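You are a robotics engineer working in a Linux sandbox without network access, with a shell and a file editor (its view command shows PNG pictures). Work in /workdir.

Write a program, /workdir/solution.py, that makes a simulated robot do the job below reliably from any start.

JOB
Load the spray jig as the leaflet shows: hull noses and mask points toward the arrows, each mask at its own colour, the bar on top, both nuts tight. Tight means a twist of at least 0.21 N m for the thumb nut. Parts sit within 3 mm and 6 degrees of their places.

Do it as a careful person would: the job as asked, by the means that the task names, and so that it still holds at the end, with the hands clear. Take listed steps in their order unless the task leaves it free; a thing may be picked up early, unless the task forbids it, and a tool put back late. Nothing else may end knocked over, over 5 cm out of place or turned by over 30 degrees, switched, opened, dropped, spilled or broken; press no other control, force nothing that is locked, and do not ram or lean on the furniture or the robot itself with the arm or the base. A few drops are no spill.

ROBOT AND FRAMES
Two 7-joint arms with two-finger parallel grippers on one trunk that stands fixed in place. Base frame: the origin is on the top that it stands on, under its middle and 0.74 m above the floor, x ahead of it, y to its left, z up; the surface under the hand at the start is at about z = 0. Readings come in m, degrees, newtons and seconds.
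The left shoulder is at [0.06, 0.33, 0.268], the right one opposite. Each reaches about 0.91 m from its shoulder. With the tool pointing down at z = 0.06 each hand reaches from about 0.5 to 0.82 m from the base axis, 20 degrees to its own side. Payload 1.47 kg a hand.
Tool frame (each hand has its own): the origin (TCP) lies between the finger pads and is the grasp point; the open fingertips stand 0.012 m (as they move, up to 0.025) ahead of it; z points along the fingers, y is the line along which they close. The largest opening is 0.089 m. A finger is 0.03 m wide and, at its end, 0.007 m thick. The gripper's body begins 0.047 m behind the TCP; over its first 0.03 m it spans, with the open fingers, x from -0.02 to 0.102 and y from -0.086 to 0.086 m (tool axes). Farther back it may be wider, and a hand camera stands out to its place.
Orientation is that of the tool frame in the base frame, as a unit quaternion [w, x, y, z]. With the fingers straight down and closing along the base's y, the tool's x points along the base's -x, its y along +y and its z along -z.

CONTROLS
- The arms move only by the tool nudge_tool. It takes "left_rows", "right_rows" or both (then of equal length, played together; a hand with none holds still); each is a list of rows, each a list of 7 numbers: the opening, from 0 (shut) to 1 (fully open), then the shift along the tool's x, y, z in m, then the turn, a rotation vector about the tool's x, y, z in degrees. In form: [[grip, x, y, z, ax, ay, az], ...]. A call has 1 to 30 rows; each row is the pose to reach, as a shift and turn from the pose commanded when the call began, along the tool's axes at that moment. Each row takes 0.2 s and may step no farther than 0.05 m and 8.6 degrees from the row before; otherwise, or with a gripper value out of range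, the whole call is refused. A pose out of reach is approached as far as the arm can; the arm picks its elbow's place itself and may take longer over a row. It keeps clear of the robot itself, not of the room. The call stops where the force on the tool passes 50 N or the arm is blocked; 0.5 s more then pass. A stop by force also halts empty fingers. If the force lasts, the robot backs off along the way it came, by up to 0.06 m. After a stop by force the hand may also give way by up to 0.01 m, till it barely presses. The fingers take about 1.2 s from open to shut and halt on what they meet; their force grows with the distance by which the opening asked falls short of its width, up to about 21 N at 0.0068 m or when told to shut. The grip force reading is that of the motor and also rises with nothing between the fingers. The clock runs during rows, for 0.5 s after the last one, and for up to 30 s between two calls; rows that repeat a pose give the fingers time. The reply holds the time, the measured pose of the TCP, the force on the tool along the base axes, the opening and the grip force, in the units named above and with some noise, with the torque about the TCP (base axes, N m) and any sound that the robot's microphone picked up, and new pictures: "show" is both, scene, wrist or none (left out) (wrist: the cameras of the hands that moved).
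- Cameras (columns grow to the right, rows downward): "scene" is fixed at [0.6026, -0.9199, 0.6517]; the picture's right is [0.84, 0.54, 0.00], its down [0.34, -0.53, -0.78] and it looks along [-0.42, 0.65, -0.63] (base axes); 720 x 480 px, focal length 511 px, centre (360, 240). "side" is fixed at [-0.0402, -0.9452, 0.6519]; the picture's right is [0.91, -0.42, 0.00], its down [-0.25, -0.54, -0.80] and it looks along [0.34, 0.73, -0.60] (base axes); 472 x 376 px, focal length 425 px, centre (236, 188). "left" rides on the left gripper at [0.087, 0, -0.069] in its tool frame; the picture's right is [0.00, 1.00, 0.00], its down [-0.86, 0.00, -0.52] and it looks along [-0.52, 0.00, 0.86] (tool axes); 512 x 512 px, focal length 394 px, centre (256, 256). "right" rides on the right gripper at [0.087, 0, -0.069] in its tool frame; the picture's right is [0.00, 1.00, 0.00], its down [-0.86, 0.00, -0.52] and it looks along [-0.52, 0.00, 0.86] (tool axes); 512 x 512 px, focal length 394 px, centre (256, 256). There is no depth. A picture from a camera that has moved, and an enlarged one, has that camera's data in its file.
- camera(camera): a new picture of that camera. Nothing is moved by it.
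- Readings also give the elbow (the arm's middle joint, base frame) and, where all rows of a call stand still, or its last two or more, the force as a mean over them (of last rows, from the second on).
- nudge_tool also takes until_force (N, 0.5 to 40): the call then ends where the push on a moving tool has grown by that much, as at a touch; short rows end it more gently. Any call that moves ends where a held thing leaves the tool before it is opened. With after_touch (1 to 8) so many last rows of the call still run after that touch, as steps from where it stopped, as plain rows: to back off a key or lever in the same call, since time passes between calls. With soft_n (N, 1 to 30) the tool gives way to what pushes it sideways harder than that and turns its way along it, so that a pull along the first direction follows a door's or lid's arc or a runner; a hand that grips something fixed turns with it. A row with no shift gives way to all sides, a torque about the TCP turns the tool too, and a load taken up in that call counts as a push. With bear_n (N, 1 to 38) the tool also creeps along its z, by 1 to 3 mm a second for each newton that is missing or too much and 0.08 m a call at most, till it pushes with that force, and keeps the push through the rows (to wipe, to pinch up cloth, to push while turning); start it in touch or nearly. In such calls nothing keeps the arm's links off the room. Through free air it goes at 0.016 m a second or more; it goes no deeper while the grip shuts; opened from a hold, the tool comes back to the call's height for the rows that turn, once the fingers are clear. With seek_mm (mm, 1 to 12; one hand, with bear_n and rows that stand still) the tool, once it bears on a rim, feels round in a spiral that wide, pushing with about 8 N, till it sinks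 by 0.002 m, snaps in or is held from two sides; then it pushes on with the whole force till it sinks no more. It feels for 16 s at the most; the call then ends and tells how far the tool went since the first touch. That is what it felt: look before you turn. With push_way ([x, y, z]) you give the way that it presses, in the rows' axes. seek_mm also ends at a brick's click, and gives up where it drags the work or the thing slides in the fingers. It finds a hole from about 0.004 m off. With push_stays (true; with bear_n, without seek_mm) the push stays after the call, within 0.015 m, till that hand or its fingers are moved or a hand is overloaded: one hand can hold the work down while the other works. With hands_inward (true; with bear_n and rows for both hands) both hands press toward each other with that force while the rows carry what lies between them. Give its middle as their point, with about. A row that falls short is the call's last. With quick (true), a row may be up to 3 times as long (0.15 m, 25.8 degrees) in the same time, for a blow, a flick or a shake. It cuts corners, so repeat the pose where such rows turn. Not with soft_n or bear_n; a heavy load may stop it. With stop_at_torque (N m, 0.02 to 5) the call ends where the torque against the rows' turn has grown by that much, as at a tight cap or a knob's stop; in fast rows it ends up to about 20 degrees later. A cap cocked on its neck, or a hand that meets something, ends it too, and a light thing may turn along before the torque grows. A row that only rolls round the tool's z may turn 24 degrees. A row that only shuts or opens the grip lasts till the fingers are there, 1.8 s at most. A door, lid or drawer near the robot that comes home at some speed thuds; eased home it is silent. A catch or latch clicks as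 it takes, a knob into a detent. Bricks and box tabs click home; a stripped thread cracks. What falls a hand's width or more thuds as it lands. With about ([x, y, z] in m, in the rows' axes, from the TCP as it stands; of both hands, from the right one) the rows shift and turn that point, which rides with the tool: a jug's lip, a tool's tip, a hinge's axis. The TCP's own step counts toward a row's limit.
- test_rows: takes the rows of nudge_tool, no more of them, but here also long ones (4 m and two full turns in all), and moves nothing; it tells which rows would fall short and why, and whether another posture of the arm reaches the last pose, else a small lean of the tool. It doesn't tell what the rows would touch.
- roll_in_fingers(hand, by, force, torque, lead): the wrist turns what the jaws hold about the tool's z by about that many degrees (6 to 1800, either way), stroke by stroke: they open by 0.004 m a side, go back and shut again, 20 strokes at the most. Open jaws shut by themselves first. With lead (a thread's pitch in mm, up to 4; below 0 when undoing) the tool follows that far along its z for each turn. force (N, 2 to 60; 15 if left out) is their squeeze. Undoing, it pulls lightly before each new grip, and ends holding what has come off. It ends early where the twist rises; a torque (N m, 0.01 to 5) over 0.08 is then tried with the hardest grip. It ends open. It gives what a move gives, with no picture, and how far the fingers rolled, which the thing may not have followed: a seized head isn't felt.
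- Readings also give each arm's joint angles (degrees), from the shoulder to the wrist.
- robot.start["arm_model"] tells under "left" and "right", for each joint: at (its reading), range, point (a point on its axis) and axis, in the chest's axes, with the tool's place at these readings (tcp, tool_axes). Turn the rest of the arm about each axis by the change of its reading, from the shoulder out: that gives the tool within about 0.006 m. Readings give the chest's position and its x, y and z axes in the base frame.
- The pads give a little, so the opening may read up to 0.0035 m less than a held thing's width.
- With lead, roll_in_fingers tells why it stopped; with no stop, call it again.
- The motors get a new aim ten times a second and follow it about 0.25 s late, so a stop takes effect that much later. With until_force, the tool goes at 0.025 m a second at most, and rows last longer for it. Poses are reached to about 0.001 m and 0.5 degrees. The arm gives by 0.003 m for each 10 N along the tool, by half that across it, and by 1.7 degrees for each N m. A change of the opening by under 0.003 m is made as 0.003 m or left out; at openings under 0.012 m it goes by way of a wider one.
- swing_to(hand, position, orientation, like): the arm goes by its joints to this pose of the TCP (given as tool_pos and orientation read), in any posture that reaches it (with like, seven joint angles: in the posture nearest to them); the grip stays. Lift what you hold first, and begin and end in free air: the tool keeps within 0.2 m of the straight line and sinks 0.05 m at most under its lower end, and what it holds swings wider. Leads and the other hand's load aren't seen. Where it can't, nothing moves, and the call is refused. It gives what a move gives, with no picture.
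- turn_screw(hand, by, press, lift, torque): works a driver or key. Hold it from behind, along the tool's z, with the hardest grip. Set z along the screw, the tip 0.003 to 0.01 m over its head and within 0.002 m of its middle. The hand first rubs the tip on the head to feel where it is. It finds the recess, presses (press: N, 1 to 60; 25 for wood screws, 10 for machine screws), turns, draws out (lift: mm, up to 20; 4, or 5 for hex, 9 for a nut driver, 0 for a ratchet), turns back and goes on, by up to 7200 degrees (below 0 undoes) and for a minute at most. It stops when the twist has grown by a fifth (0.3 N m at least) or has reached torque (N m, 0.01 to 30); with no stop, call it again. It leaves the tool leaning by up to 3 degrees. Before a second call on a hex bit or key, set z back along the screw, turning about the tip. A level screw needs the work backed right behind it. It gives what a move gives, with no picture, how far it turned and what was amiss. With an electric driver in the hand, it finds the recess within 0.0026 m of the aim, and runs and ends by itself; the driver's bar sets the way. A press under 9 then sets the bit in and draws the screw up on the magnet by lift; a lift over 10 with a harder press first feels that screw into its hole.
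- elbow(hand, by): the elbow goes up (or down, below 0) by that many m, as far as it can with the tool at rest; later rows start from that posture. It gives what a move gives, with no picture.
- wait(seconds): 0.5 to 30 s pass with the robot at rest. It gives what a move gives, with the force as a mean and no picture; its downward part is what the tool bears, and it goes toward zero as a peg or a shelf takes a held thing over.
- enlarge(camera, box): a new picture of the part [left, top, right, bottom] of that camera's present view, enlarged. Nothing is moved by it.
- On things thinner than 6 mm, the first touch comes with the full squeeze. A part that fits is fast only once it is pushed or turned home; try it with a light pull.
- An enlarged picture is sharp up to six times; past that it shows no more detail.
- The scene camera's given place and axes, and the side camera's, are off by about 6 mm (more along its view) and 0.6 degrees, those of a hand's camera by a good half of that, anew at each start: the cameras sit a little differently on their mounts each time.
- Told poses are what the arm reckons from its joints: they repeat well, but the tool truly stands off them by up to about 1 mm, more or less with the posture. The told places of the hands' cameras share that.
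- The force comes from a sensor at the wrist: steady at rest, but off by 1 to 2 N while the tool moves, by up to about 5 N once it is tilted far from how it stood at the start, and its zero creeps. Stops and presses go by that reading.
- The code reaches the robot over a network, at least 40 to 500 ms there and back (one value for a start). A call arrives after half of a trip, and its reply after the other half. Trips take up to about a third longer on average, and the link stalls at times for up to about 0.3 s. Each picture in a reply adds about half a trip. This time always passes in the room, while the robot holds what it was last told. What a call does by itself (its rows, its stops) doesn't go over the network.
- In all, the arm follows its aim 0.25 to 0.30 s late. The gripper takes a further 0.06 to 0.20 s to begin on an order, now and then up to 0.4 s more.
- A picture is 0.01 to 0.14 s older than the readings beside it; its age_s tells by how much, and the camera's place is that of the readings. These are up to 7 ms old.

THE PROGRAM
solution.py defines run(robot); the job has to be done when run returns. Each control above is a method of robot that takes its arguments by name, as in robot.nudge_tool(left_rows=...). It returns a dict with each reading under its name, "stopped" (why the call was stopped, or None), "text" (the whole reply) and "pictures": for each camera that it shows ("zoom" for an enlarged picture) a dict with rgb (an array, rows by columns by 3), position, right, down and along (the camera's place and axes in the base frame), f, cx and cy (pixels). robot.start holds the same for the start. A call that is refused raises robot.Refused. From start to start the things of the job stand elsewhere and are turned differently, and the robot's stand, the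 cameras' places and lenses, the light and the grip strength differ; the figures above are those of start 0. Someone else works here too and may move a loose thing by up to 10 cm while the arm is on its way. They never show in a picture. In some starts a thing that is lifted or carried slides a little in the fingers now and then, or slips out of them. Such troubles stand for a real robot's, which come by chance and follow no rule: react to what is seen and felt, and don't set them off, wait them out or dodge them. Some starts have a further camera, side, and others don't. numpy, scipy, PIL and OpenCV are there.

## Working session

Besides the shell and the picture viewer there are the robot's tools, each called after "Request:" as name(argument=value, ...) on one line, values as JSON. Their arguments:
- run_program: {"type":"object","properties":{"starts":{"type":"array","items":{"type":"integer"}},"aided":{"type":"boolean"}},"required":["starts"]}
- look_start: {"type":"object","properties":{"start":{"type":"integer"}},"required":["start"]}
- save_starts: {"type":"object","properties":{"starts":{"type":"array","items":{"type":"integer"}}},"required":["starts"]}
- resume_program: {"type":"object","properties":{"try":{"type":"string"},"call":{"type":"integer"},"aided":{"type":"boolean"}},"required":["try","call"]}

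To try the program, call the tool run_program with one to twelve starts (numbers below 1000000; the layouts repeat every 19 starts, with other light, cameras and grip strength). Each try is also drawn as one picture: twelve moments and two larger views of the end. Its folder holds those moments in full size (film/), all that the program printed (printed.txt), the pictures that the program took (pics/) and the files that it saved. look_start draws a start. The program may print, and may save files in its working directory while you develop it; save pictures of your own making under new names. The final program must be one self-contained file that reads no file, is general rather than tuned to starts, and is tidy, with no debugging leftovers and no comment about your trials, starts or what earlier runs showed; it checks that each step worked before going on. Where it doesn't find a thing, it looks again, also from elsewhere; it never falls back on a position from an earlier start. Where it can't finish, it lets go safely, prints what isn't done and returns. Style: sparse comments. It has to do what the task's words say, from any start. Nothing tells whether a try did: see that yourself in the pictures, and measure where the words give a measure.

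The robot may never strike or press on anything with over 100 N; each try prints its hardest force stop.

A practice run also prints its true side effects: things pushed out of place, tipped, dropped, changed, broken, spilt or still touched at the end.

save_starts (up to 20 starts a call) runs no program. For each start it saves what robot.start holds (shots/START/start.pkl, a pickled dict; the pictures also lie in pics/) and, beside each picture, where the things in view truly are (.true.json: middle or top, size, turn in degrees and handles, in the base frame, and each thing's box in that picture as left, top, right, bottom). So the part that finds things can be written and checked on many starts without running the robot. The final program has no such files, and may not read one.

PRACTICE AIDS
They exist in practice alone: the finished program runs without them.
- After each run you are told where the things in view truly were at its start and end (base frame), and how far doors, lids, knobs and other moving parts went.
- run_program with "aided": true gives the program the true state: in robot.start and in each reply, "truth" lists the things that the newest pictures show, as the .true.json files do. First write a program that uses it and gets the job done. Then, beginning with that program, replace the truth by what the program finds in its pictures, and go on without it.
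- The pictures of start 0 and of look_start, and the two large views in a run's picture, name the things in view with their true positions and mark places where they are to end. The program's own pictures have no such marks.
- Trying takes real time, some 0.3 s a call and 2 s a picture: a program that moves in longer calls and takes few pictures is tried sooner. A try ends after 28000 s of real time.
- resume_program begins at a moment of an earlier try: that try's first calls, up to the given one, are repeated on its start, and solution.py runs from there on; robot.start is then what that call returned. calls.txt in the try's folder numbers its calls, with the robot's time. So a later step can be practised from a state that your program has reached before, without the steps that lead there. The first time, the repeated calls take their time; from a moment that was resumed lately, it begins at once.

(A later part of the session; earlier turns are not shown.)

```bash
cd /workdir && ls runs/069_start232 runs/069_start232/pics | head -150; wc -l runs/069_start232/calls.txt; tail -n 130 runs/069_start232/calls.txt | cut -c1-140
```

```text
runs/069_start232:
calls.txt
film
film.png
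pics
printed.txt
solution.py

runs/069_start232/pics:
000_left.json
000_left.png
000_right.json
000_right.png
000_scene.json
000_scene.png
000_side.json
000_side.png
011_left.json
011_left.png
014_left.json
014_left.png
015_right.json
015_right.png
017_right.json
017_right.png
021_left.json
021_left.png
024_left.json
024_left.png
026_left.json
026_left.png
029_left.json
029_left.png
035_left.json
035_left.png
043_right.json
043_right.png
046_right.json
046_right.png
048_right.json
048_right.png
052_right.json
052_right.png
055_right.json
055_right.png
062_left.json
062_left.png
064_left.json
064_left.png
075_left.json
075_left.png
079_left.json
079_left.png
081_left.json
081_left.png
091_left.json
091_left.png
095_left.json
095_left.png
098_left.json
098_left.png
107_left.json
107_left.png
110_left.json
110_left.png
113_left.json
113_left.png
123_left.json
123_left.png
127_left.json
127_left.png
130_left.json
130_left.png
143_left.json
143_left.png
148_left.json
148_left.png
150_left.json
150_left.png
160_left.json
160_left.png
167_left.json
167_left.png
169_left.json
169_left.png
177_left.json
177_left.png
181_left.json
181_left.png
183_left.json
183_left.png
194_left.json
194_left.png
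196_left.json
196_left.png
206_left.json
206_left.png
212_right.json
212_right.png
214_right.json
214_right.png
225_right.json
225_right.png
228_right.json
228_right.png
230_right.json
230_right.png
240_right.json
240_right.png
246_left.json
246_left.png
249_left.json
249_left.png
266_left.json
266_left.png
268_left.json
268_left.png
270_right.json
270_right.png
272_right.json
272_right.png
276_right.json
276_right.png
278_right.json
278_right.png
286_right.json
286_right.png
291_right.json
291_right.png
293_right.json
293_right.png
302_right.json
302_right.png
305_right.json
305_right.png
308_right.json
308_right.png
317_right.json
317_right.png
320_right.json
320_right.png
322_right.json
322_right.png
332_right.json
332_right.png
335_right.json
335_right.png
337_right.json
337_right.png
346_right.json
484 runs/069_start232/calls.txt
355 746.1 s roll_in_fingers
356 747.6 s nudge_tool
357 748.4 s nudge_tool
358 752.3 s swing_to
359 753.2 s nudge_tool
360 755.6 s nudge_tool
361 756.5 s nudge_tool
362 757.7 s nudge_tool
363 760.0 s nudge_tool
364 761.0 s nudge_tool
365 762.5 s nudge_tool
366 764.5 s nudge_tool
367 766.7 s swing_to
368 768.8 s swing_to
369 770.8 s nudge_tool
370 771.7 s nudge_tool
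371 773.9 s nudge_tool
372 774.8 s nudge_tool
373 776.6 s nudge_tool
374 777.4 s nudge_tool
375 779.6 s nudge_tool
376 780.5 s nudge_tool
377 786.4 s nudge_tool
378 788.5 s swing_to
379 790.5 s swing_to
380 791.4 s nudge_tool
381 794.7 s swing_to
382 795.6 s nudge_tool
383 798.9 s nudge_tool
384 800.5 s swing_to
385 802.2 s swing_to
386 803.8 s swing_to
387 804.7 s nudge_tool
388 806.8 s nudge_tool
389 810.4 s swing_to
390 812.1 s swing_to
391 813.6 s swing_to
392 816.1 s nudge_tool
393 817.0 s nudge_tool
394 819.2 s nudge_tool
395 820.0 s nudge_tool
396 822.2 s nudge_tool
397 823.1 s nudge_tool
398 825.3 s nudge_tool
399 826.2 s nudge_tool
400 830.6 s nudge_tool
401 832.8 s swing_to
402 834.7 s swing_to
403 835.6 s nudge_tool
404 838.5 s swing_to
405 839.4 s nudge_tool
406 843.8 s nudge_tool
407 845.4 s swing_to
408 847.1 s swing_to
409 848.7 s swing_to
410 849.6 s nudge_tool
411 851.7 s nudge_tool
412 855.5 s swing_to
413 858.1 s swing_to
414 860.6 s swing_to
415 863.0 s nudge_tool
416 863.9 s nudge_tool
417 866.1 s nudge_tool
418 867.0 s nudge_tool
419 869.2 s nudge_tool
420 870.1 s nudge_tool
421 872.3 s nudge_tool
422 873.2 s nudge_tool
423 879.2 s nudge_tool
424 881.2 s swing_to
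425 883.2 s swing_to
426 885.0 s swing_to
427 886.8 s swing_to
428 887.7 s nudge_tool
429 891.1 s nudge_tool
430 892.6 s nudge_tool
431 894.7 s nudge_tool
432 898.5 s nudge_tool
433 900.0 s nudge_tool
434 903.1 s nudge_tool
435 904.6 s swing_to
436 905.8 s swing_to
437 906.7 s nudge_tool
438 911.2 s swing_to
439 913.6 s swing_to
440 916.1 s swing_to
441 917.5 s swing_to
442 918.4 s nudge_tool
443 922.1 s nudge_tool
444 925.8 s nudge_tool
445 928.9 s nudge_tool
446 930.6 s nudge_tool
447 932.5 s nudge_tool
448 933.7 s nudge_tool
449 938.6 s nudge_tool
450 940.1 s swing_to
451 941.0 s nudge_tool
452 943.9 s nudge_tool
453 945.3 s nudge_tool
454 947.2 s nudge_tool
455 950.9 s nudge_tool
456 952.4 s nudge_tool
457 954.0 s swing_to
458 955.5 s swing_to
459 957.3 s swing_to
460 959.3 s swing_to
461 961.3 s nudge_tool
462 962.2 s nudge_tool
463 964.4 s nudge_tool
464 965.3 s nudge_tool
465 967.5 s nudge_tool
466 968.3 s nudge_tool
467 970.5 s nudge_tool
468 971.4 s nudge_tool
469 975.1 s nudge_tool
470 977.1 s swing_to
471 978.5 s swing_to
472 980.0 s swing_to
473 981.3 s swing_to
474 982.1 s nudge_tool
475 984.4 s nudge_tool
476 987.1 s swing_to
477 988.0 s nudge_tool
478 991.3 s nudge_tool
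479 993.7 s nudge_tool
480 995.4 s nudge_tool
481 997.3 s nudge_tool
482 998.5 s nudge_tool
483 1000.7 s swing_to
484 1003.0 s swing_to
```

```bash
cd /workdir && sed -n 315,450p src/40_job.py; ls runs/069_start232/pics/*.png | tail -32; cat mont.py
```

```text
    def laden(self, hand, part, grip):
        return self.rig.space(hand, np.vstack([hand_balls(part.handling.width), part.balls(grip)]), True)

    def setbacks(self, part):
        """The plans that have failed on a part where it lies."""
        return [plan for place, plan in self.tried if np.linalg.norm((place - part.pose)[:3, 3]) < 0.02]

    def options(self, hand, part, grip, goals, over, lifted, cost):
        plans, studs = [], [box(self.jig, corners) for corners in STUDS]
        for n, goal in enumerate(goals):
            way = descent(goal, part, grip)
            arrived, _, strain = self.laden(hand, part, grip).stands(way)
            total = (cost[:, None] + strain + 0.8 * np.abs(lifted[:, None] - arrived) @ TRAVEL
                     + squeeze(part.handling.release, way, studs))
            for i, j in zip(*np.unravel_index(np.argsort(total, None)[:60], total.shape)):
                plans.append(Plan(total[i, j], hand, grip, n, over[i], lifted[i], arrived[j]))
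        return plans

    def feasible(self, part, plans, count, tries):
        for plan in distinct(plans, count):
            space = self.laden(plan.hand, part, plan.grip)
            if space.route(plan.lifted, plan.arrived, FLOOR, self.rig.rng, LEVEL, tries):
                return plan
        return None

    def plan(self, part, goals):
        """Chooses the hand, the grip and the goal for a part; what has failed before counts against a choice."""
        opening, plans = part.handling.opening, []
        grips = [(cost + squeeze(opening, between(*approach(part, grip)[1:], 0.01), self.clutter(part)), grip)
                 for cost, grip in part.handling.grips]
        for cost, grip in sorted(grips, key=lambda pair: pair[0]):
            if cost == np.inf:
                break
            plan = self.feasible(part, [plan for plan in plans if plan.cost < cost + 3], 10, 0)
            if plan:
                return plan
            first, last, low = approach(part, grip)
            way = between(first, last, 0.04, first=True) + [low, last, raised(last, HOVER - NEAR)]
            for hand in HANDS:
                over, lifted, strain = self.rig.space(hand, hand_balls(opening), True).stands(way)
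                strain += cost + 0.5 * self.rig.effort(hand, over)
                for failed in self.setbacks(part):
                    if failed.hand == hand:
                        strain += 1 + 2 * (failed.grip is grip) + 3 * (np.abs(over - failed.over).max(1) < 25 * DEG)
                if len(over):
                    plans += self.options(hand, part, grip, goals, over, lifted, strain)
        return self.feasible(part, plans, 25, 0) or self.feasible(part, plans, 8, 150)

    def stand(self, part, grips, way, price):
        """The hand, grip and posture with the most room to go through way(grip) at a part."""
        plans = []
        for hand in HANDS:
            space = self.rig.space(hand, hand_balls(part.handling.opening), True)
            for grip in grips:
                over, _, strain = space.stands(way(grip))
                cost = strain + price(grip) + 0.5 * self.rig.effort(hand, over) + 0.5 * over[:, 6] ** 2
                for failed in self.setbacks(part):
                    cost += (failed.hand == hand) * (1 + 3 * (np.abs(over - failed.over).max(1) < 25 * DEG))
                plans += [Plan(c, hand, grip, 0, q, q, q) for c, q in zip(cost, over) if c < np.inf]
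        if not plans:
            raise Trouble(f"there is no room for a hand at the {part.kind.name}")
        return min(plans, key=lambda plan: plan.cost)

    def clearings(self, part):
        """Free places on the table, within easy reach, where a part can be put down and taken anew."""
        spots = floor_grid(np.arange(0.22, 0.52, 0.03), np.arange(-0.42, 0.45, 0.03), 0.01).reshape(-1, 3)
        gap = box_gap(np.c_[spots, np.zeros(len(spots))][:, None], self.room.tall() + self.clutter(part))
        elsewhere = np.linalg.norm(spots - part.pose[:3, 3], axis=1) > 0.08
        usable = elsewhere & (gap > part.kind.corners[:, 0].max() + 0.03)
        spots = sorted(spots[usable], key=lambda spot: np.hypot(spot[0] - 0.4, spot[1] - 0.5 * part.pose[1, 3]))
        return [flat(x, y, yaw * DEG) for x, y, _ in spots[:9:3] for yaw in (0, 90, 180, 270)]

    # ------------------------------------------------------------ handling

    def load(self, parts, attempt):
        """Puts one more of the parts in its place."""
        parts = [part for part in parts if part.seat is None]
        if self.jig_lost or attempt % 6 == 5 or any(part.pose is None for part in parts):
            self.find(parts)
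        seen = sorted((part for part in parts if part.pose is not None), key=self.urgency)
        for part in seen:
            if part.fallen:
                if self.turn_over(part):
                    raise Trouble(f"the {part.kind.name} had to be turned over")
                continue
            seats = self.seats(part)
            plan = self.plan(part, [self.jig @ seat for seat in seats])
            if plan and (len(self.setbacks(part)) < 4 or not self.relay(part)):
                self.take(part, plan)
                self.convey(plan.hand, part, [self.jig @ seats[plan.goal]])
                self.insert(plan.hand, part, seats[plan.goal])
                self.check_seat(plan.hand, part, seats[plan.goal])
                return part
            if plan or self.relay(part):
                raise Trouble(f"the {part.kind.name} had to be put down on the way")
        if not seen:
            raise Trouble(f"the {parts[0].kind.name} isn't in sight")
        if seen[0].kind is NUT_ON_RIM:
            self.topple(seen[0])
            raise Trouble("the nut wasn't lying flat")
        self.drag(seen[0])
        raise Trouble(f"the {seen[0].kind.name} had to be slid clear")

    def urgency(self, part):
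        """What lies on the jig goes first, then what lies closest to an arm's foot."""
        reach = min(np.linalg.norm((part.pose[:3, 3] - arm.shoulder)[:2]) for arm in self.rig.arms.values())
        return len(self.setbacks(part)) // 3, part.pose[2, 3] < 0.003, reach

    def relay(self, part):
        """Takes a part up, to be put down where it is easier to get at."""
        goals = self.clearings(part)
        plan = self.plan(part, goals)
        if plan:
            self.take(part, plan)
            self.held = (plan.hand, part, goals[plan.goal])
        return plan is not None

    def go_over(self, part, plan):
        self.tried.append((part.pose, plan))
        self.rig.park(other_hand(plan.hand))
        self.rig.rise(plan.hand)
        self.rig.jaws(plan.hand, part.handling.opening)
        self.rig.travel(plan.hand, plan.over)

    def confirm(self, hand, part):
        """Measures a part from close by; the plan for it is dropped if it lies otherwise than was thought."""
        lie, pose = part.lie, part.pose
        self.see_loose(self.look(hand), part)
        distance, angle = apart(pose, part.pose)
        tipped = part.lie is not lie or abs(tilt_of(part.pose) - tilt_of(pose)) > 4 * DEG
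        if tipped or distance > 0.012 or angle > 12 * DEG:
            self.tried.pop()
            raise Trouble(f"the {part.kind.name} lies otherwise than planned for")

    def drag(self, part):
runs/069_start232/pics/408_left.png
runs/069_start232/pics/417_left.png
runs/069_start232/pics/419_left.png
runs/069_start232/pics/421_right.png
runs/069_start232/pics/423_right.png
runs/069_start232/pics/427_left.png
runs/069_start232/pics/430_left.png
runs/069_start232/pics/435_left.png
runs/069_start232/pics/441_left.png
runs/069_start232/pics/443_left.png
runs/069_start232/pics/445_right.png
runs/069_start232/pics/447_right.png
runs/069_start232/pics/451_left.png
runs/069_start232/pics/454_left.png
runs/069_start232/pics/459_left.png
runs/069_start232/pics/465_left.png
runs/069_start232/pics/467_left.png
runs/069_start232/pics/469_right.png
runs/069_start232/pics/471_right.png
runs/069_start232/pics/478_left.png
runs/069_start232/pics/487_left.png
runs/069_start232/pics/492_left.png
runs/069_start232/pics/493_left.png
runs/069_start232/pics/494_left.png
runs/069_start232/pics/502_left.png
runs/069_start232/pics/513_left.png
runs/069_start232/pics/515_left.png
runs/069_start232/pics/517_right.png
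runs/069_start232/pics/519_right.png
runs/069_start232/pics/526_left.png
runs/069_start232/pics/529_left.png
runs/069_start232/pics/530_left.png
import cv2,numpy as np,sys
def mont(files,out,cols=3,size=512):
    ims=[]
    for f in files:
        i=cv2.imread(f) if isinstance(f,str) else f
        s=size/max(i.shape[:2]); i=cv2.resize(i,None,fx=s,fy=s,interpolation=cv2.INTER_CUBIC if s>1 else cv2.INTER_AREA)
        c=np.zeros((size,size,3),np.uint8); c[:i.shape[0],:i.shape[1]]=i[:size,:size]; ims.append(c)
    while len(ims)%cols: ims.append(np.zeros_like(ims[0]))
    cv2.imwrite(out,np.vstack([np.hstack(ims[i:i+cols]) for i in range(0,len(ims),cols)]))
if __name__=='__main__':
    mont(sys.argv[4:],sys.argv[1],int(sys.argv[2]),int(sys.argv[3]))
```

```bash
cd /workdir && cat src/10_arm.py | sed -n 1,279p
```

```text
# ---------------------------------------------------------------- the arms' shape and reach

FULL_OPENING = 0.0888
FINGERS = slice(8, None)

# Outline of the left arm in mm, link by link, as radius and polyline; the right arm mirrors it.
LINKS = (
    (50, ((0, 0, 0), (0, -95, 0), (0, -85, 100), (0, 0, 172))),
    (49, ((0, 0, 172), (0, -20, 232), (52, -20, 293))),
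    (48, ((0, -20, 0), (0, 85, 0), (-70, 85, 40), (-77, 80, 115), (-77, 0, 130), (-77, 0, 170))),
    (39, ((0, 0, -170), (0, 65, -70), (0, 70, 0))),
    (43, ((0, 60, 0), (0, -15, 0), (-76, 0, 0), (-76, 0, 105))),
)


def beads(radius, line, spacing):
    line = np.array(line, float)
    out = [line[:1]]
    for a, b in zip(line, line[1:]):
        out.append(np.linspace(a, b, int(np.ceil(np.linalg.norm(b - a) / spacing)) + 1)[1:])
    out = np.vstack(out)
    return np.c_[out, np.full(len(out), radius)] * MM


def tip_reach(opening):
    """How far the fingertips stand ahead of the TCP."""
    return np.sqrt(0.055 ** 2 - max(0.0, opening / 2 - 0.009) ** 2) - 0.030


def hand_balls(opening):
    w, tip = opening / 2 / MM, tip_reach(opening) / MM
    parts = [beads(27, ((0, -26, -72), (0, 26, -72)), 30), beads(31, ((0, -20, -110), (0, 20, -110)), 40),
             beads(20, ((-32, 0, -88),), 1), beads(19, ((85, 0, -72),), 1), beads(10, ((58, 0, -90),), 1)]
    for s in (-1, 1):
        parts.append(beads(8, ((0, s * (w + 14), tip - 44), (0, s * (47 + 0.73 * w), 1.95 * tip - 92)), 10))
        parts += [beads(7, ((x, s * (w + 3), tip - 7), (x, s * (w + 6), tip - 37)), 15) for x in (-9, 9)]
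    return np.vstack(parts)


class Arm:
    """Kinematics of one arm, for many postures at a time."""

    def __init__(self, start, hand):
        model = start["arm_model"][hand]
        chest = frame(start["chest position"])
        moved, points, axes = np.eye(4), [], []
        for at, point, axis in zip(model["at"], np.array(model["point"]), np.array(model["axis"])):
            points.append(carry(chest @ moved, point))
            axes.append(moved[:3, :3] @ axis)
            back = Rotation.from_rotvec(-unit(axis) * at * DEG).as_matrix()
            moved = moved @ frame(point - back @ point, back)
        tcp = carry(chest @ moved, model["tcp"])
        self.sign = np.sign(np.sum(axes, axis=1))
        self.rest = np.round(moved[:3, :3] @ np.array(model["tool_axes"]).T)
        self.sense = self.sign[6] * self.rest[2, 2]
        self.shoulder = points[1]
        self.upper, self.fore, self.hand = (
            v * (1, 0, 1) for v in (points[3] - points[1], points[5] - points[3], tcp - points[5]))
        self.low, self.high = np.array(model["range"]).T * DEG
        side = np.sign(self.shoulder[1])
        self.links = [beads(r, line, 45) * (1, side, 1, 1) for r, line in LINKS]
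        self.column = beads(50, ((0, 0, 25), (0, 0, 230)), 35) + np.r_[self.shoulder[:2], 0, 0]

    def chain(self, q):
        """Origins and axes of the five links and of the tool."""
        t = np.atleast_2d(q) * self.sign
        m2 = rz(t[:, 0]) @ ry(t[:, 1])
        m3 = m2 @ rz(t[:, 2])
        m4 = m3 @ ry(t[:, 3])
        m5 = m4 @ rz(t[:, 4])
        m6 = m5 @ ry(t[:, 5])
        shoulder = np.broadcast_to(self.shoulder, (len(t), 3))
        elbow = shoulder + m3 @ self.upper
        wrist = elbow + m4 @ self.fore
        return ((shoulder, shoulder, elbow, wrist, wrist, wrist + m6 @ self.hand),
                (m2, m3, m4, m5, m6, m6 @ rz(t[:, 6]) @ self.rest))

    def tool(self, q):
        places, axes = self.chain(q)
        return frame(places[-1][0], axes[-1][0])

    def balls(self, q, hand):
        """Balls that cover each link and the hand."""
        return [np.concatenate([p[:, None] + b[:, :3] @ m.transpose(0, 2, 1),
                                np.broadcast_to(b[:, 3:], (len(p), len(b), 1))], axis=2)
                for p, m, b in zip(*self.chain(q), self.links + [hand])]

    def jacobian(self, q):
        (s, _, e, w, _, p), (m2, m3, m4, m5, m6, tool) = self.chain(q)
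        up = np.broadcast_to((0.0, 0.0, 1.0), s.shape)
        axes = np.stack([up, m2[..., 1], m3[..., 2], m4[..., 1], m5[..., 2], m6[..., 1], m6[..., 2]], 1)
        axes = axes * self.sign[:, None]
        levers = p[:, None] - np.stack([s, s, s, e, w, w, p], 1)
        return np.concatenate([np.cross(axes, levers), 0.3 * axes], 2).transpose(0, 2, 1), p, tool

    def follow(self, q, target, steps=8):
        """Postures reached by the least joint motion to a tool frame, and whether they got there."""
        q = np.array(np.atleast_2d(q))
        for left in [*range(steps, 0, -1), 1, 1]:
            j, p, tool = self.jacobian(q)
            spin = Rotation.from_matrix(target[:3, :3] @ tool.transpose(0, 2, 1)).as_rotvec()
            miss = np.c_[target[:3, 3] - p, 0.3 * spin]
            pull = np.linalg.solve(j @ j.transpose(0, 2, 1) + 1e-5 * np.eye(6), miss[..., None] / left)
            q += np.clip((j.transpose(0, 2, 1) @ pull)[..., 0], -0.4, 0.4)
        return q, np.linalg.norm(miss, axis=1) < MM

    def upright(self, q, height):
        """The nearest postures that hold the fingers straight down, at height or above it."""
        q = np.array(np.atleast_2d(q))
        for _ in range(6):
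            j, p, tool = self.jacobian(q)
            j, miss = j[:, 2:5], np.c_[np.maximum(0, height - p[:, 2]), -0.3 * tool[:, 1, 2], 0.3 * tool[:, 0, 2]]
            pull = np.linalg.solve(j @ j.transpose(0, 2, 1) + 1e-4 * np.eye(3), miss[..., None])
            q += np.clip((j.transpose(0, 2, 1) @ pull)[..., 0], -0.4, 0.4)
        return q

    def ease(self, q):
        """How far postures are from losing a direction of motion."""
        return np.linalg.svd(self.jacobian(q)[0], compute_uv=False)[:, -1]

    def play(self, q):
        return np.minimum(q - self.low, self.high - q).min(-1)

    def postures(self, target, step=5 * DEG):
        """All postures that reach a tool frame, sampled over the last joint."""
        t7 = np.arange(self.low[6], self.high[6], step)
        m6 = target[:3, :3] @ self.rest.T @ rz(-t7)
        span = target[:3, 3] - m6 @ self.hand - self.shoulder
        u, v = np.linalg.norm(self.upper), np.linalg.norm(self.fore)
        cos = ((span ** 2).sum(1) - u * u - v * v) / (2 * u * v)
        t7, m6, span, cos = (a[np.abs(cos) < 1] for a in (t7, m6, span, cos))
        t4 = np.arccos(cos) + np.arctan2(*self.upper[::2]) - np.arctan2(*self.fore[::2])
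        inner, span = unit(self.upper + ry(t4) @ self.fore), unit(span)
        y = np.broadcast_to((0.0, 1.0, 0.0), inner.shape)
        own = np.stack([inner, y, np.cross(inner, y)], 1)
        e1 = unit(np.cross((1e-4, 0, 1), span))
        e2 = np.cross(span, e1)
        fore = (own @ ry(t4))[..., 2]
        k0, k1, k2 = ((m6[..., 1] * e).sum(1) for e in (span, e1, e2))
        cos = -fore[:, 0] * k0 / (fore[:, 2] * np.hypot(k1, k2) + 1e-12)
        found = []
        for way in (-1, 1):
            swivel = (np.arctan2(-k1, k2) + way * np.arccos(np.clip(cos, -1, 1)))[:, None]
            across = np.cos(swivel) * e1 + np.sin(swivel) * e2
            m3 = np.stack([span, across, np.cross(span, across)], 2) @ own
            m = (m3 @ ry(t4)).transpose(0, 2, 1) @ m6
            t5, t6 = np.arctan2(-m[:, 0, 1], m[:, 1, 1]), np.arctan2(-m[:, 2, 0], m[:, 2, 2])
            for s in (-1, 1):
                t = np.c_[np.arctan2(s * m3[:, 1, 2], s * m3[:, 0, 2]), s * np.arccos(np.clip(m3[:, 2, 2], -1, 1)),
                          np.arctan2(s * m3[:, 2, 1], -s * m3[:, 2, 0]), t4, t5, t6, t7]
                found.append(t[np.abs(cos) < 1] * self.sign)
        q = np.vstack(found)
        return q[self.play(q) > 0]


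# ---------------------------------------------------------------- free space and paths

TRUNK = np.vstack([beads(45, ((-50, 0, 100), (-90, 0, 850)), 60), beads(55, ((0, 0, 15),), 1),
                   beads(30, ((-110, 0, 80), (45, 0, 80)), 30)])


def ball_gap(a, b):
    p, q = a[..., :3], np.swapaxes(b[..., :3], -1, -2)
    square = (p * p).sum(-1)[..., None] + (q * q).sum(-2)[..., None, :] - 2 * p @ q
    return (np.sqrt(np.maximum(square, 0)) - a[..., :, None, 3] - b[..., None, :, 3]).min((-1, -2))


def box_gap(balls, boxes):
    gap = np.full(len(balls), np.inf)
    for place, half in boxes:
        out = np.abs(carry(inv(place), balls[..., :3])) - half
        d = np.linalg.norm(np.maximum(out, 0), axis=-1) + np.minimum(out.max(-1), 0)
        gap = np.minimum(gap, (d - balls[..., 3]).min(1))
    return gap


def crowding(gap, least=0.0):
    """The cost of passing something closely."""
    return np.where(gap > least, 200 * np.maximum(0, 0.012 - gap), np.inf)


class Space:
    """What one arm must keep clear of: tall boxes in the room, the rest of the robot, and itself."""

    def __init__(self, arm, boxes, others, columns, hand):
        self.arm, self.boxes, self.others, self.columns, self.hand = arm, boxes, others, columns, hand

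    def gaps(self, q, floor=-1.0):
        """Spare clearance of the hand in the room, of the arm, and beyond what the robot keeps from itself."""
        q = np.atleast_2d(q)
        if len(q) > 128 or not len(q):
            return np.hstack([np.zeros((3, 0))] + [self.gaps(q[i:i + 128], floor) for i in range(0, len(q), 128)])
        root, upper, elbow, fore, wrist, hand = self.arm.balls(q, self.hand)
        links = np.concatenate([root, upper, elbow, fore, wrist], 1)
        outer = np.concatenate([fore, wrist, hand], 1)
        arm = [box_gap(links, self.boxes) - 0.012, 0.5 * (self.arm.play(q) - 3 * DEG),
               (links[..., 2] - links[..., 3]).min(1) - 0.1, (hand[..., 2] - hand[..., 3]).min(1) - floor,
               ball_gap(elbow, self.arm.column), ball_gap(outer, root),
               ball_gap(hand, np.concatenate([upper, elbow], 1)), ball_gap(hand[:, 5:], fore) + 0.005]
        body = [ball_gap(links, self.others) - 0.012, ball_gap(hand, self.others) - 0.012,
                ball_gap(outer, self.columns) - 0.028]
        return np.array([box_gap(hand, self.boxes), np.min(arm, axis=0), np.min(body, axis=0)])

    def slack(self, q, floor):
        return (self.gaps(q, floor) - ((0.006,), (0,), (0,))).min(0)

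    def strain(self, q):
        """How undesirable postures are; infinite where they collide."""
        hand, arm, body = self.gaps(q)
        cost = crowding(hand) + 120 * np.maximum(0, 0.035 - arm) + 1.5 * crowding(body + 0.012) + crowding(body, -1)
        cost += 40 * np.maximum(0, 0.09 - self.arm.ease(q)) + 3 * np.maximum(0, 25 * DEG - self.arm.play(q))
        return np.where(arm > 0, cost + 0.25 * (q[:, [0, 2, 4]] ** 2).sum(1), np.inf)

    def trace(self, q, frames):
        """Where postures end up after the tool has gone through frames, and their worst strain on the way."""
        q, worst = np.array(np.atleast_2d(q)), np.zeros(len(np.atleast_2d(q)))
        for target in frames:
            alive = np.flatnonzero(worst < np.inf)
            if not len(alive):
                break
            q[alive], there = self.arm.follow(q[alive], target, 1)
            worst[alive] = np.where(there, np.maximum(worst[alive], self.strain(q[alive])), np.inf)
        return q, worst

    def stands(self, frames):
        """Postures at the first frame from which the tool can go through the rest, where they end, their strain."""
        q = self.arm.postures(frames[0], 10 * DEG)
        ends, worst = self.trace(q, frames)
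        return q[worst < np.inf], ends[worst < np.inf], worst[worst < np.inf]

    def route(self, start, goal, floor, rng, lean=np.pi, tries=300, direct=True):
        """A chain of postures from start to goal whose straight joint moves are free, or None."""
        need = min(0.006, self.slack([start, goal], floor).min() - 0.002)
        ends = [self.arm.tool(q) for q in (start, goal)]
        top = max(end[2, 3] for end in ends)
        lean = min(np.pi, max(lean, *(np.pi - tilt_of(end) + 2 * DEG for end in ends)))

        def free(a, b):
            q = np.linspace(a, b, int(np.abs(b - a).max() / (2.5 * DEG)) + 2)
            return ((self.arm.chain(q)[1][-1][:, 2, 2] <= -np.cos(lean)).all()
                    and all((self.slack(part, floor) > need).all() for part in (q[::5], q)))

        def shortened(path):
            i = 0
            while direct and i < len(path) - 2:
                j = next(j for j in range(len(path) - 1, i, -1) if j == i + 1 or free(path[i], path[j]))
                path, i = path[:i + 1] + path[j:], i + 1
            return path

        if direct and free(start, goal):
            return [start, goal]
        for lift in (0.01, 0.08, 0.2) if direct else ():
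            inner = self.arm.upright(np.linspace(start, goal, 9)[1:-1], top + lift)
            path = [start, *inner, goal]
            if self.slack(inner, floor).min() > need and all(free(a, b) for a, b in zip(path, path[1:])):
                return shortened(path)
        trees = [[(start, None)], [(goal, None)]]
        for n in range(tries):
            aim = start + rng.uniform() * (goal - start) + rng.normal(size=7) * rng.uniform(0.1, 0.9)
            aim = np.clip(aim, self.arm.low, self.arm.high)
            grown = []
            for tree in trees[::1 - 2 * (n % 2)]:
                near = min(tree, key=lambda node: np.linalg.norm(node[0] - aim))
                if not grown:
                    aim = near[0] + (aim - near[0]) * min(1, 0.7 / (np.linalg.norm(aim - near[0]) + 1e-9))
                    aim = self.arm.upright(aim, top)[0] if lean < np.pi else aim
                if not free(near[0], aim):
                    break
                tree.append((aim, near))
                grown.append(tree)
            if len(grown) == 2:
                halves = [[], []]
                for half, tree in zip(halves, trees):
                    node = tree[-1]
                    while node:
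                        half.append(node[0])
                        node = node[1]
                return shortened(halves[0][::-1] + halves[1][1:])
        return None
```

```bash
cd /workdir && P=runs/069_start232/pics; ls $P/*.png | tail -45 | head -14; python3 mont.py v/m232.png 4 400 $P/408_left.png $P/427_left.png $P/430_left.png $P/451_left.png $P/454_left.png $P/478_left.png $P/487_left.png $P/492_left.png $P/493_left.png $P/502_left.png $P/526_left.png $P/530_left.png; sed -n 1,319p src/25_things.py
```

```text
runs/069_start232/pics/308_right.png
runs/069_start232/pics/317_right.png
runs/069_start232/pics/320_right.png
runs/069_start232/pics/322_right.png
runs/069_start232/pics/332_right.png
runs/069_start232/pics/335_right.png
runs/069_start232/pics/337_right.png
runs/069_start232/pics/346_right.png
runs/069_start232/pics/349_right.png
runs/069_start232/pics/351_right.png
runs/069_start232/pics/365_left.png
runs/069_start232/pics/403_left.png
runs/069_start232/pics/406_left.png
runs/069_start232/pics/408_left.png

# ---------------------------------------------------------------- the things, in mm

# Steps in colour from outside an edge to inside it; CHANGE stands for any step.
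CHANGE, BRIGHT, DARK, GOLD, RED = (0, 0, 0), (1, 1, 1), (-1, -1, -1), (1, 1, -2.2), (1, -1, -0.3)


def edge(a, b, count, tint=CHANGE, profile=((0, 0),), margin=0.1):
    """Samples of an edge with the thing on its left; profile lists (out, up) steps that may form the skyline."""
    a, b = np.array(a, float), np.array(b, float)
    along = unit(b - a)
    outward = unit(np.array([along[1], -along[0], 0]))
    points = a + np.linspace(margin, 1 - margin, count)[:, None] * (b - a)
    points = np.stack([points + outward * out + (0, 0, up) for out, up in (profile * 3)[:3]], 1)
    return [(points * MM, *(np.tile(v, (count, 1)) for v in (along, outward, tint)))]


def outline(corners, z, counts, *args, **keys):
    sides = zip(corners, corners[1:] + corners[:1], counts)
    return [e for a, b, count in sides if count for e in edge((*a, z), (*b, z), count, *args, **keys)]


def rim(x, radius, z, count, *args):
    corners = (circle(radius / np.cos(np.pi / count), count, 0)[:, :2] / MM + (x, 0)).tolist()
    return outline(corners, z, [1] * count, *args, margin=0.5)


def joined(edges):
    return [np.concatenate(column) for column in zip(*edges)]


def placed(place, edges):
    profile, along, outward, tint = edges
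    return [carry(place, profile), along @ place[:3, :3].T, outward @ place[:3, :3].T, tint]


def oblong(x0, x1, y0, y1):
    return [(x0, y0), (x1, y0), (x1, y1), (x0, y1)]


def grid(xs, ys, *zs):
    return np.array([(x, y, z) for x in xs for y in ys for z in zs], float) * MM


def circle(radius, count, z):
    angles = np.arange(count) * 2 * np.pi / count
    return np.c_[radius * np.cos(angles), radius * np.sin(angles), np.full(count, z)] * MM


def border(x0, x1, half, z, nx, ny):
    return np.vstack([grid(np.linspace(x0, x1, nx + 2)[1:-1], (-half, half), z),
                      grid((x0, x1), np.linspace(-half, half, ny + 2)[1:-1], z)])


@dataclass(eq=False)
class Kind:
    """How a thing looks: colours at spots, for finding it, and edges, for measuring it."""
    name: str
    spots: list
    edges: list
    corners: np.ndarray
    spacing: float
    cell: float = 2 * MM
    period: float = 2 * np.pi

    @property
    def colour(self):
        return self.spots[0][0]

    @property
    def round(self):
        return self.period < 1

    def leeway(self, across, up, tilt, yaw):
        return leeway(across, up, tilt, 0.01 if self.round else yaw * max(1, 0.045 / self.corners[:, 0].max()))


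NESTS = (-90, 0, 90)
STUD = 148


def jig_edges():
    edges = outline(oblong(-72.5, 82.7, -163.7, 163.7), 14.2, (16, 32, 16, 32), CHANGE,
                    ((0, 0), (1, -1.5), (1, -14)), 0.04)
    for y in NESTS:
        for s in (-1, 1):
            for corners in (((59, 8.9), (69.3, 8.9), (69.3, 22), (59, 22)), ((69.3, 22), (82, 0), (82, 22))):
                corners = [(cx, y + s * cy) for cx, cy in corners][::s]
                edges += outline(corners, 14.2, [3] * len(corners), DARK, margin=0.25)
            for x in (25, -36):
                corners = oblong(x - 5, x + 5, y + s * 28, y + s * 30)[::s]
                edges += outline(corners, 21.7, (0, 1, 3, 1) if s > 0 else (3, 1, 0, 1), BRIGHT, margin=0.3)
        edges += outline(oblong(50.5, 53, y - 14, y + 14), 24.7, (1, 4, 1, 0), BRIGHT, margin=0.3)
        edges += outline(oblong(-61, -58.5, y - 22, y + 22), 22.6, (1, 0, 1, 6), BRIGHT, margin=0.3)
    return joined(edges)


def hull_edges():
    side = dict(profile=((0, 0), (0, -13.5)))
    return joined(rim(0, 10.6, 21.3, 32, DARK) + edge((-50, -24.8, 19.5), (35, -24.8, 19.5), 16, **side)
                  + edge((35, 24.8, 19.5), (-50, 24.8, 19.5), 16, **side) + edge((48, -15, 13.5), (48, 15, 13.5), 6))


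def wheel_edges():
    """A nut on its rim, with its axis along y and its boss toward +y."""
    edges = outline(oblong(-14.75, 14.75, -5, 5), 14.75, (0, 6, 0, 6), GOLD, ((0, 0), (-1.2, 6), (-1.2, -6)), 0.25)
    for radius, y, way, xs in ((14.75, -5, 1, np.linspace(-9.5, 9.5, 14)), (14.75, 5, -1, (-10.5, -10, 10, 10.5)),
                               (8.85, 10, -1, np.linspace(-5, 5, 8))):
        for x in xs:
            half = np.sqrt(radius ** 2 - x ** 2)
            edges += edge((x, y, 14.75 + half), (x + way, y, 14.75 + half), 1, GOLD, ((0, 0), (0, -2 * half)), 0)
    return joined(edges)


def flank_edges():
    track = [(-45.5, -4.5), (-43.5, -7), (-34, -11), (34, -11), (43.5, -7), (45.5, -4.5)]
    edges = (outline(track, 48.2, (3, 7, 14, 7, 3, 0), DARK, ((0, 0), (0, -46.7)), 0.15)
             + edge((28, 9, 49.7), (-28, 9, 49.7), 14, CHANGE, ((0, 0), (2, -6), (1, -49))))
    for x in np.linspace(-32, 32, 6):
        wheel = [(x - 4.9, -4.5), (x - 2.8, -8.9), (x + 2.8, -8.9), (x + 4.9, -4.5)]
        edges += outline(wheel, 48, (1, 0, 1, 0), BRIGHT, margin=0.5)
    return joined(edges)


def belly_edges():
    edges = []
    for s in (-1, 1):
        edges += edge((34 * s, 23.9 * s, 22.5), (-34 * s, 23.9 * s, 22.5), 14, DARK)
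        edges += edge((-34 * s, 16.6 * s, 22.5), (34 * s, 16.6 * s, 22.5), 14, DARK, ((0, 0), (0, -3.5)))
        edges += outline(oblong(-44.5, 44.5, s * 16.6, s * 23.9)[::s], 15, (0, 3, 0, 3), DARK,
                         ((0, 0), (-2, 3.5), (0, -3)), 0.25)
    return joined(edges)


def mask_edges(z, rails):
    side = ((0, 0), (0, rails))
    return (edge((-58, 28.6, z), (-58, -28.6, z), 12, GOLD) + edge((38, -28.6, z), (38, 28.6, z), 12)
            + edge((-48, -28.6, z), (30, -28.6, z), 14, GOLD, side)
            + edge((30, 28.6, z), (-48, 28.6, z), 14, GOLD, side)
            + outline([(38, -28.6), (58, -3), (58, 3), (38, 28.6)], z, (5, 0, 5, 0)))


def on_card(ys, ups):
    return grid((0,), ys, *ups) @ ry(LEAN).T


LEAN = 30 * DEG
LEAFLET = Kind(
    "leaflet",
    [("paper", 0.25, on_card(np.linspace(-190, 190, 9), (14,))),
     ("paper", 0.25, on_card((-200, 200), (30, 90, 150, 210))),
     ("paper", -0.25, on_card(np.linspace(-190, 190, 9), (-8,))),
     ("paper", -0.25, on_card((-220, 220), (30, 90, 150, 210)))],
    joined(outline([(0, 210), (0, -210)], 3, (30, 0)) + edge((0, -210, 3), (153, -210, 265), 20)
           + edge((153, -210, 265), (153, 210, 265), 30) + edge((153, 210, 265), (0, 210, 3), 20)),
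    np.vstack([on_card((-210, 210), (0, 306)), grid((193,), (-210, 210), 0)]), 0.2, 4 * MM)
JAR = Kind("jar", [("dark", 0.5, circle(18, 8, 72)), ("dark", -0.5, circle(36, 12, 72))],
           [], grid((-28, 28), (-28, 28), 0, 72), 0.05, 3 * MM, 0.01)
JIG = Kind(
    "jig",
    [("steel", 0.35, border(-64, 52, 156, 14, 4, 10)), ("steel", -0.35, border(-84, 94, 175, 7, 5, 10)),
     ("steel", -0.15, grid((66,), [y + d for y in NESTS for d in (-15, 0, 15)], 14)),
     ("steel", 0.15, grid((-48,), [y + d for y in NESTS for d in (-15, 0, 15)], 14))],
    jig_edges(), grid((-74, 84), (-165, 165), 0, 25), 0.2, 4 * MM)
HULL = Kind(
    "hull",
    [("sand", 0.35, grid((-46, -32, -18, 18, 30, 41), (-18, 0, 18), 20)), ("dark", 0.25, circle(6, 6, 21)),
     ("sand", -0.3, border(-63, 56, 33, 10, 6, 3)),
     ("rough", 0.15, grid((-48, -44, -40), (-12, -6, 0, 6, 12), 20)),
     ("rough", -0.15, grid((32, 36, 40), (-12, -6, 0, 6, 12), 20))],
    hull_edges(), grid((-56, 48), (-25, 25), 0, 22), 0.045)
MASKS = {colour: Kind(
    f"{colour} mask",
    [("gold", 0.3, border(-53, 33, 23, 11, 5, 4)), ("gold", -0.25, border(-66, 45, 37, 6, 5, 4)),
     (colour, 0.2, grid((44,), (-10, 0, 10), 11)), (colour, 0.25, circle(5, 6, 29))],
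    joined(mask_edges(11, -11) + rim(0, 8.85, 28.3, 20, CHANGE, ((0, 0), (0, -17.3)))),
    grid((-58, 58), (-29, 29), 0, 12), 0.05) for colour in ("green", "brown", "white")}
MASKS_ON_KNOB = {colour: Kind(
    f"upturned {colour} mask",
    [("gold", 0.3, border(-53, 33, 23, 19, 5, 4)), ("gold", -0.25, border(-66, 45, 38, 20, 5, 4)),
     (colour, 0.25, grid((44,), (-10, 0, 10), 19)), ("gold", 0.2, circle(5, 6, 26))],
    joined(mask_edges(18.5, 10.3) + rim(0, 8, 26.5, 16)), grid((-58, 58), (-29, 29), 0, 29), 0.05) for colour in MASKS}
BAR = Kind(
    "bar",
    [("red", 0.4, grid(np.linspace(-130, 130, 8), (-6, 6), 12)), ("red", 0.1, grid((-159, 159), (-6, 6), 12)),
     ("red", -0.4, grid(np.linspace(-150, 150, 8), (-21, 21), 6)), ("red", -0.1, grid((-173, 173), (-6, 6), 6))],
    joined(outline(oblong(-165, 165, -12, 12), 12, (50, 5, 50, 5), RED, ((0, 0), (0, -12)), 0.1)
           + rim(STUD, 4.9, 12, 16, (-1, 0, 0)) + rim(-STUD, 4.9, 12, 16, (-1, 0, 0))),
    grid((-165, 165), (-12, 12), 0, 12), 0.1, 3 * MM, np.pi)
NUT = Kind(
    "nut", [("gold", 0.5, circle(10, 8, 15)), ("gold", -0.5, circle(24, 12, 7))],
    joined(rim(0, 14.75, 15, 25) + rim(0, 14.75, 15, 23, CHANGE, ((0, 0), (0, -10)))
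           + rim(0, 4.15, 15, 24, (-1, -1, 0))),
    grid((-15, 15), (-15, 15), 0, 15), 0.028, 1.5 * MM, 0.01)
HULL_ON_SIDE = Kind(
    "hull on its side",
    [("sand", 0.4, grid(np.linspace(-44, 44, 7), (1, 5), 50)), ("dark", 0.25, grid(np.linspace(-26, 26, 5), (-9,), 48)),
     ("dark", 0.1, grid((-39, 39), (-7.5,), 48)), ("sand", -0.1, grid((-56, 56), (-2, 4), 50)),
     ("sand", -0.15, border(-66, 66, 40, 25, 4, 3))],
    flank_edges(), grid((-53, 53), (-11, 11), 0, 50), 0.045)
HULL_ON_BACK = Kind(
    "upturned hull",
    [("sand", 0.35, grid(np.linspace(-36, 36, 5), (-10, 0, 10), 20)),
     ("dark", 0.25, grid(np.linspace(-30, 30, 5), (-20, 20), 22)), ("dark", 0.15, grid((-41, 41), (-20, 20), 19)),
     ("dark", -0.1, grid((-50, 50), (-20, 20), 13)), ("dark", -0.15, border(-58, 58, 33, 10, 5, 3))],
    belly_edges(), grid((-53, 53), (-25, 25), 0, 22), 0.045, period=np.pi)
BAR_ON_EDGE = Kind(
    "bar on its edge",
    [("red", 0.4, grid(np.linspace(-130, 130, 8), (-2, 2), 24)), ("red", 0.1, grid((-159, 159), (-2, 2), 24)),
     ("red", -0.4, grid(np.linspace(-150, 150, 8), (-21, 21), 12)), ("red", -0.1, grid((-178, 178), (-2, 2), 12))],
    joined(outline(oblong(-165, 165, -6, 6), 24, (50, 4, 50, 4), RED, ((0, 0), (0, -24)), 0.1)),
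    grid((-165, 165), (-6, 6), 0, 24), 0.1, 3 * MM, np.pi)
NUT_ON_HEAD = Kind(
    "upturned nut", [("gold", 0.5, circle(12, 8, 10)), ("gold", -0.5, circle(21, 12, 5))],
    joined(rim(0, 14.75, 10, 25) + rim(0, 14.75, 10, 17, CHANGE, ((0, 0), (0, -10))) + rim(0, 8.85, 15, 14)
           + rim(0, 4.9, 15, 16, (-1, -1, 0))),
    NUT.corners, 0.028, 1.5 * MM, 0.01)
NUT_ON_RIM = Kind("nut on its rim", [("gold", 0.5, circle(8.5, 12, 15)), ("gold", -0.5, circle(17, 16, 15))],
                  wheel_edges(), grid((-15, 15), (-5, 10), 0, 30), 0.028, 1.5 * MM)
STUD_TIP = joined(rim(0, 4, 82, 24, (-1, 1, 1), ((0, 0), (0, -13.5))))
STUDS = [grid((-4, 4), (y - 4, y + 4), 0, 82) for y in (-STUD, STUD)]
FIXTURES = [grid((-73, 83), (-164, 164), 0, 14), *STUDS,
            *(grid((-10, 10), (y - 10, y + 10), 0, 56) for y in (-STUD, STUD)),
            *(grid((x - 3, x + 3), (y - 22, y + 22), 0, 24) for x in (-60, 52) for y in NESTS),
            *(grid((x - 5, x + 5), (y - 30, y + 30), 0, 21) for x in (-36, 25) for y in NESTS)]


@dataclass(eq=False)
class Handling:
    """How a part is held and put in place."""
    grips: list
    width: float
    opening: float
    release: float
    depth: float = 0.0
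    trials: np.ndarray = None
    peek: float = 0.0
    seek: float = 0.0


def grip_at(x, z, yaw, pitch=0):
    return frame((x * MM, 0, z * MM), ry(pitch * DEG)) @ fingers_down(0, 0, 0, yaw * DEG)


# Grips are tool frames in the part's frame, each with a cost; trials are the aims tried in turn, in mm.
AROUND = np.array([(0, 0), (0, 0), (1, 0), (-1, 0), (0, 0.8), (0, -0.8)])
BY_SIDES = Handling(
    [(cost + abs(pitch) / 5, grip_at(x, z + abs(pitch) / 6, yaw, pitch)) for pitch in (0, -18, 18)
     for x, z, cost in ((-14, 31.8, 0), (0, 31.8, 1), (14, 33.5, 2.5), (-30, 33.5, 3), (-14, 38, 8))
     for yaw in (0, 180)],
    0.0497, 0.062, 0.056, 0.011, 3 * AROUND)
BY_KNOB = Handling([(0.5 * (yaw % 90 > 0), grip_at(0, 39.3, yaw)) for yaw in range(0, 360, 45)],
                   0.018, 0.036, 0.03, 0.011, 2 * AROUND)
BY_MIDDLE = Handling([(0, grip_at(0, 26.5, yaw)) for yaw in (0, 180)], 0.024, 0.035, 0.034, 0.027,
                     3 * AROUND[:4], peek=0.1, seek=4)
BY_RIM = Handling([(0, grip_at(0, 27.1, yaw)) for yaw in range(0, 360, 60)], 0.0295, 0.044, 0.044, 0.008,
                  1.2 * AROUND[:4], seek=3)


@dataclass(eq=False)
class Lie:
    """A way for a part to lie; for a wrong one, the part's own frame in it and grips for a hand to take it over."""
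    kind: Kind
    handling: Handling
    upright: np.ndarray = None
    catches: list = None


def by_ends(x, z):
    return [grip_at(x, z, 0), grip_at(-x, z, 180)]


def wrong_lie(kind, grips, width, origin, roll, catches, peek=0.0):
    handling = Handling([(0, grip) for grip in grips], *np.add(width, (0, 14, 14)) * MM, peek=peek)
    return Lie(kind, handling, frame(np.multiply(origin, MM), turn_about(0, roll * DEG)), catches)


HULL_LIES = (Lie(HULL, BY_SIDES),
             wrong_lie(HULL_ON_SIDE, by_ends(20, 53), 21.5, (0, -11, 24.85), -90, by_ends(20, 33)),
             wrong_lie(HULL_ON_BACK, by_ends(20, 30), 49.7, (0, 0, 22.5), 180, by_ends(20, 33)))
MASK_LIES = {colour: (Lie(MASKS[colour], BY_KNOB),
                      wrong_lie(MASKS_ON_KNOB[colour], [grip_at(-10, 39, yaw) for yaw in (0, 180)], 57.2,
                                (0, 0, 28.8), 180, by_ends(0, 41))) for colour in MASKS}
BAR_LIES = (Lie(BAR, BY_MIDDLE),
            wrong_lie(BAR_ON_EDGE, by_ends(22, 33), 12, (0, -6, 12), -90, by_ends(22, 26.5), peek=0.09))
NUT_LIES = (Lie(NUT, BY_RIM),
            wrong_lie(NUT_ON_HEAD, [grip_at(0, 35.7, yaw) for yaw in range(0, 360, 60)], 18, (0, 0, 15), 180,
                      [grip_at(0, 31.5, yaw) for yaw in range(0, 360, 30)]),
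            Lie(NUT_ON_RIM, Handling([], 0.015, 0.044, 0.044)))


class Part:
    """A thing to load: its pose if known, the tool's frame in it while held, its pose in the jig once in place."""

    def __init__(self, *lies):
        self.lies, self.lie = lies, lies[0]
        self.pose = self.grip = self.seat = None

    @property
    def kind(self):
        return self.lie.kind

    @property
    def handling(self):
        return self.lie.handling

    @property
    def fallen(self):
        return self.lie is not self.lies[0]

    def outline(self):
        return carry(self.pose, self.kind.corners)

    def balls(self, grip):
        """Balls that cover it, in the tool's frame."""
        low, high = self.kind.corners.min(0), self.kind.corners.max(0)
        xs, ys = (np.linspace(a + 0.009, b - 0.009, int((b - a) / 0.03) + 2) for a, b in zip(low[:2], high[:2]))
        centres = carry(inv(grip), floor_grid(xs, ys, 0.011).reshape(-1, 3))
        return np.c_[centres, np.full(len(centres), 0.013)]
```

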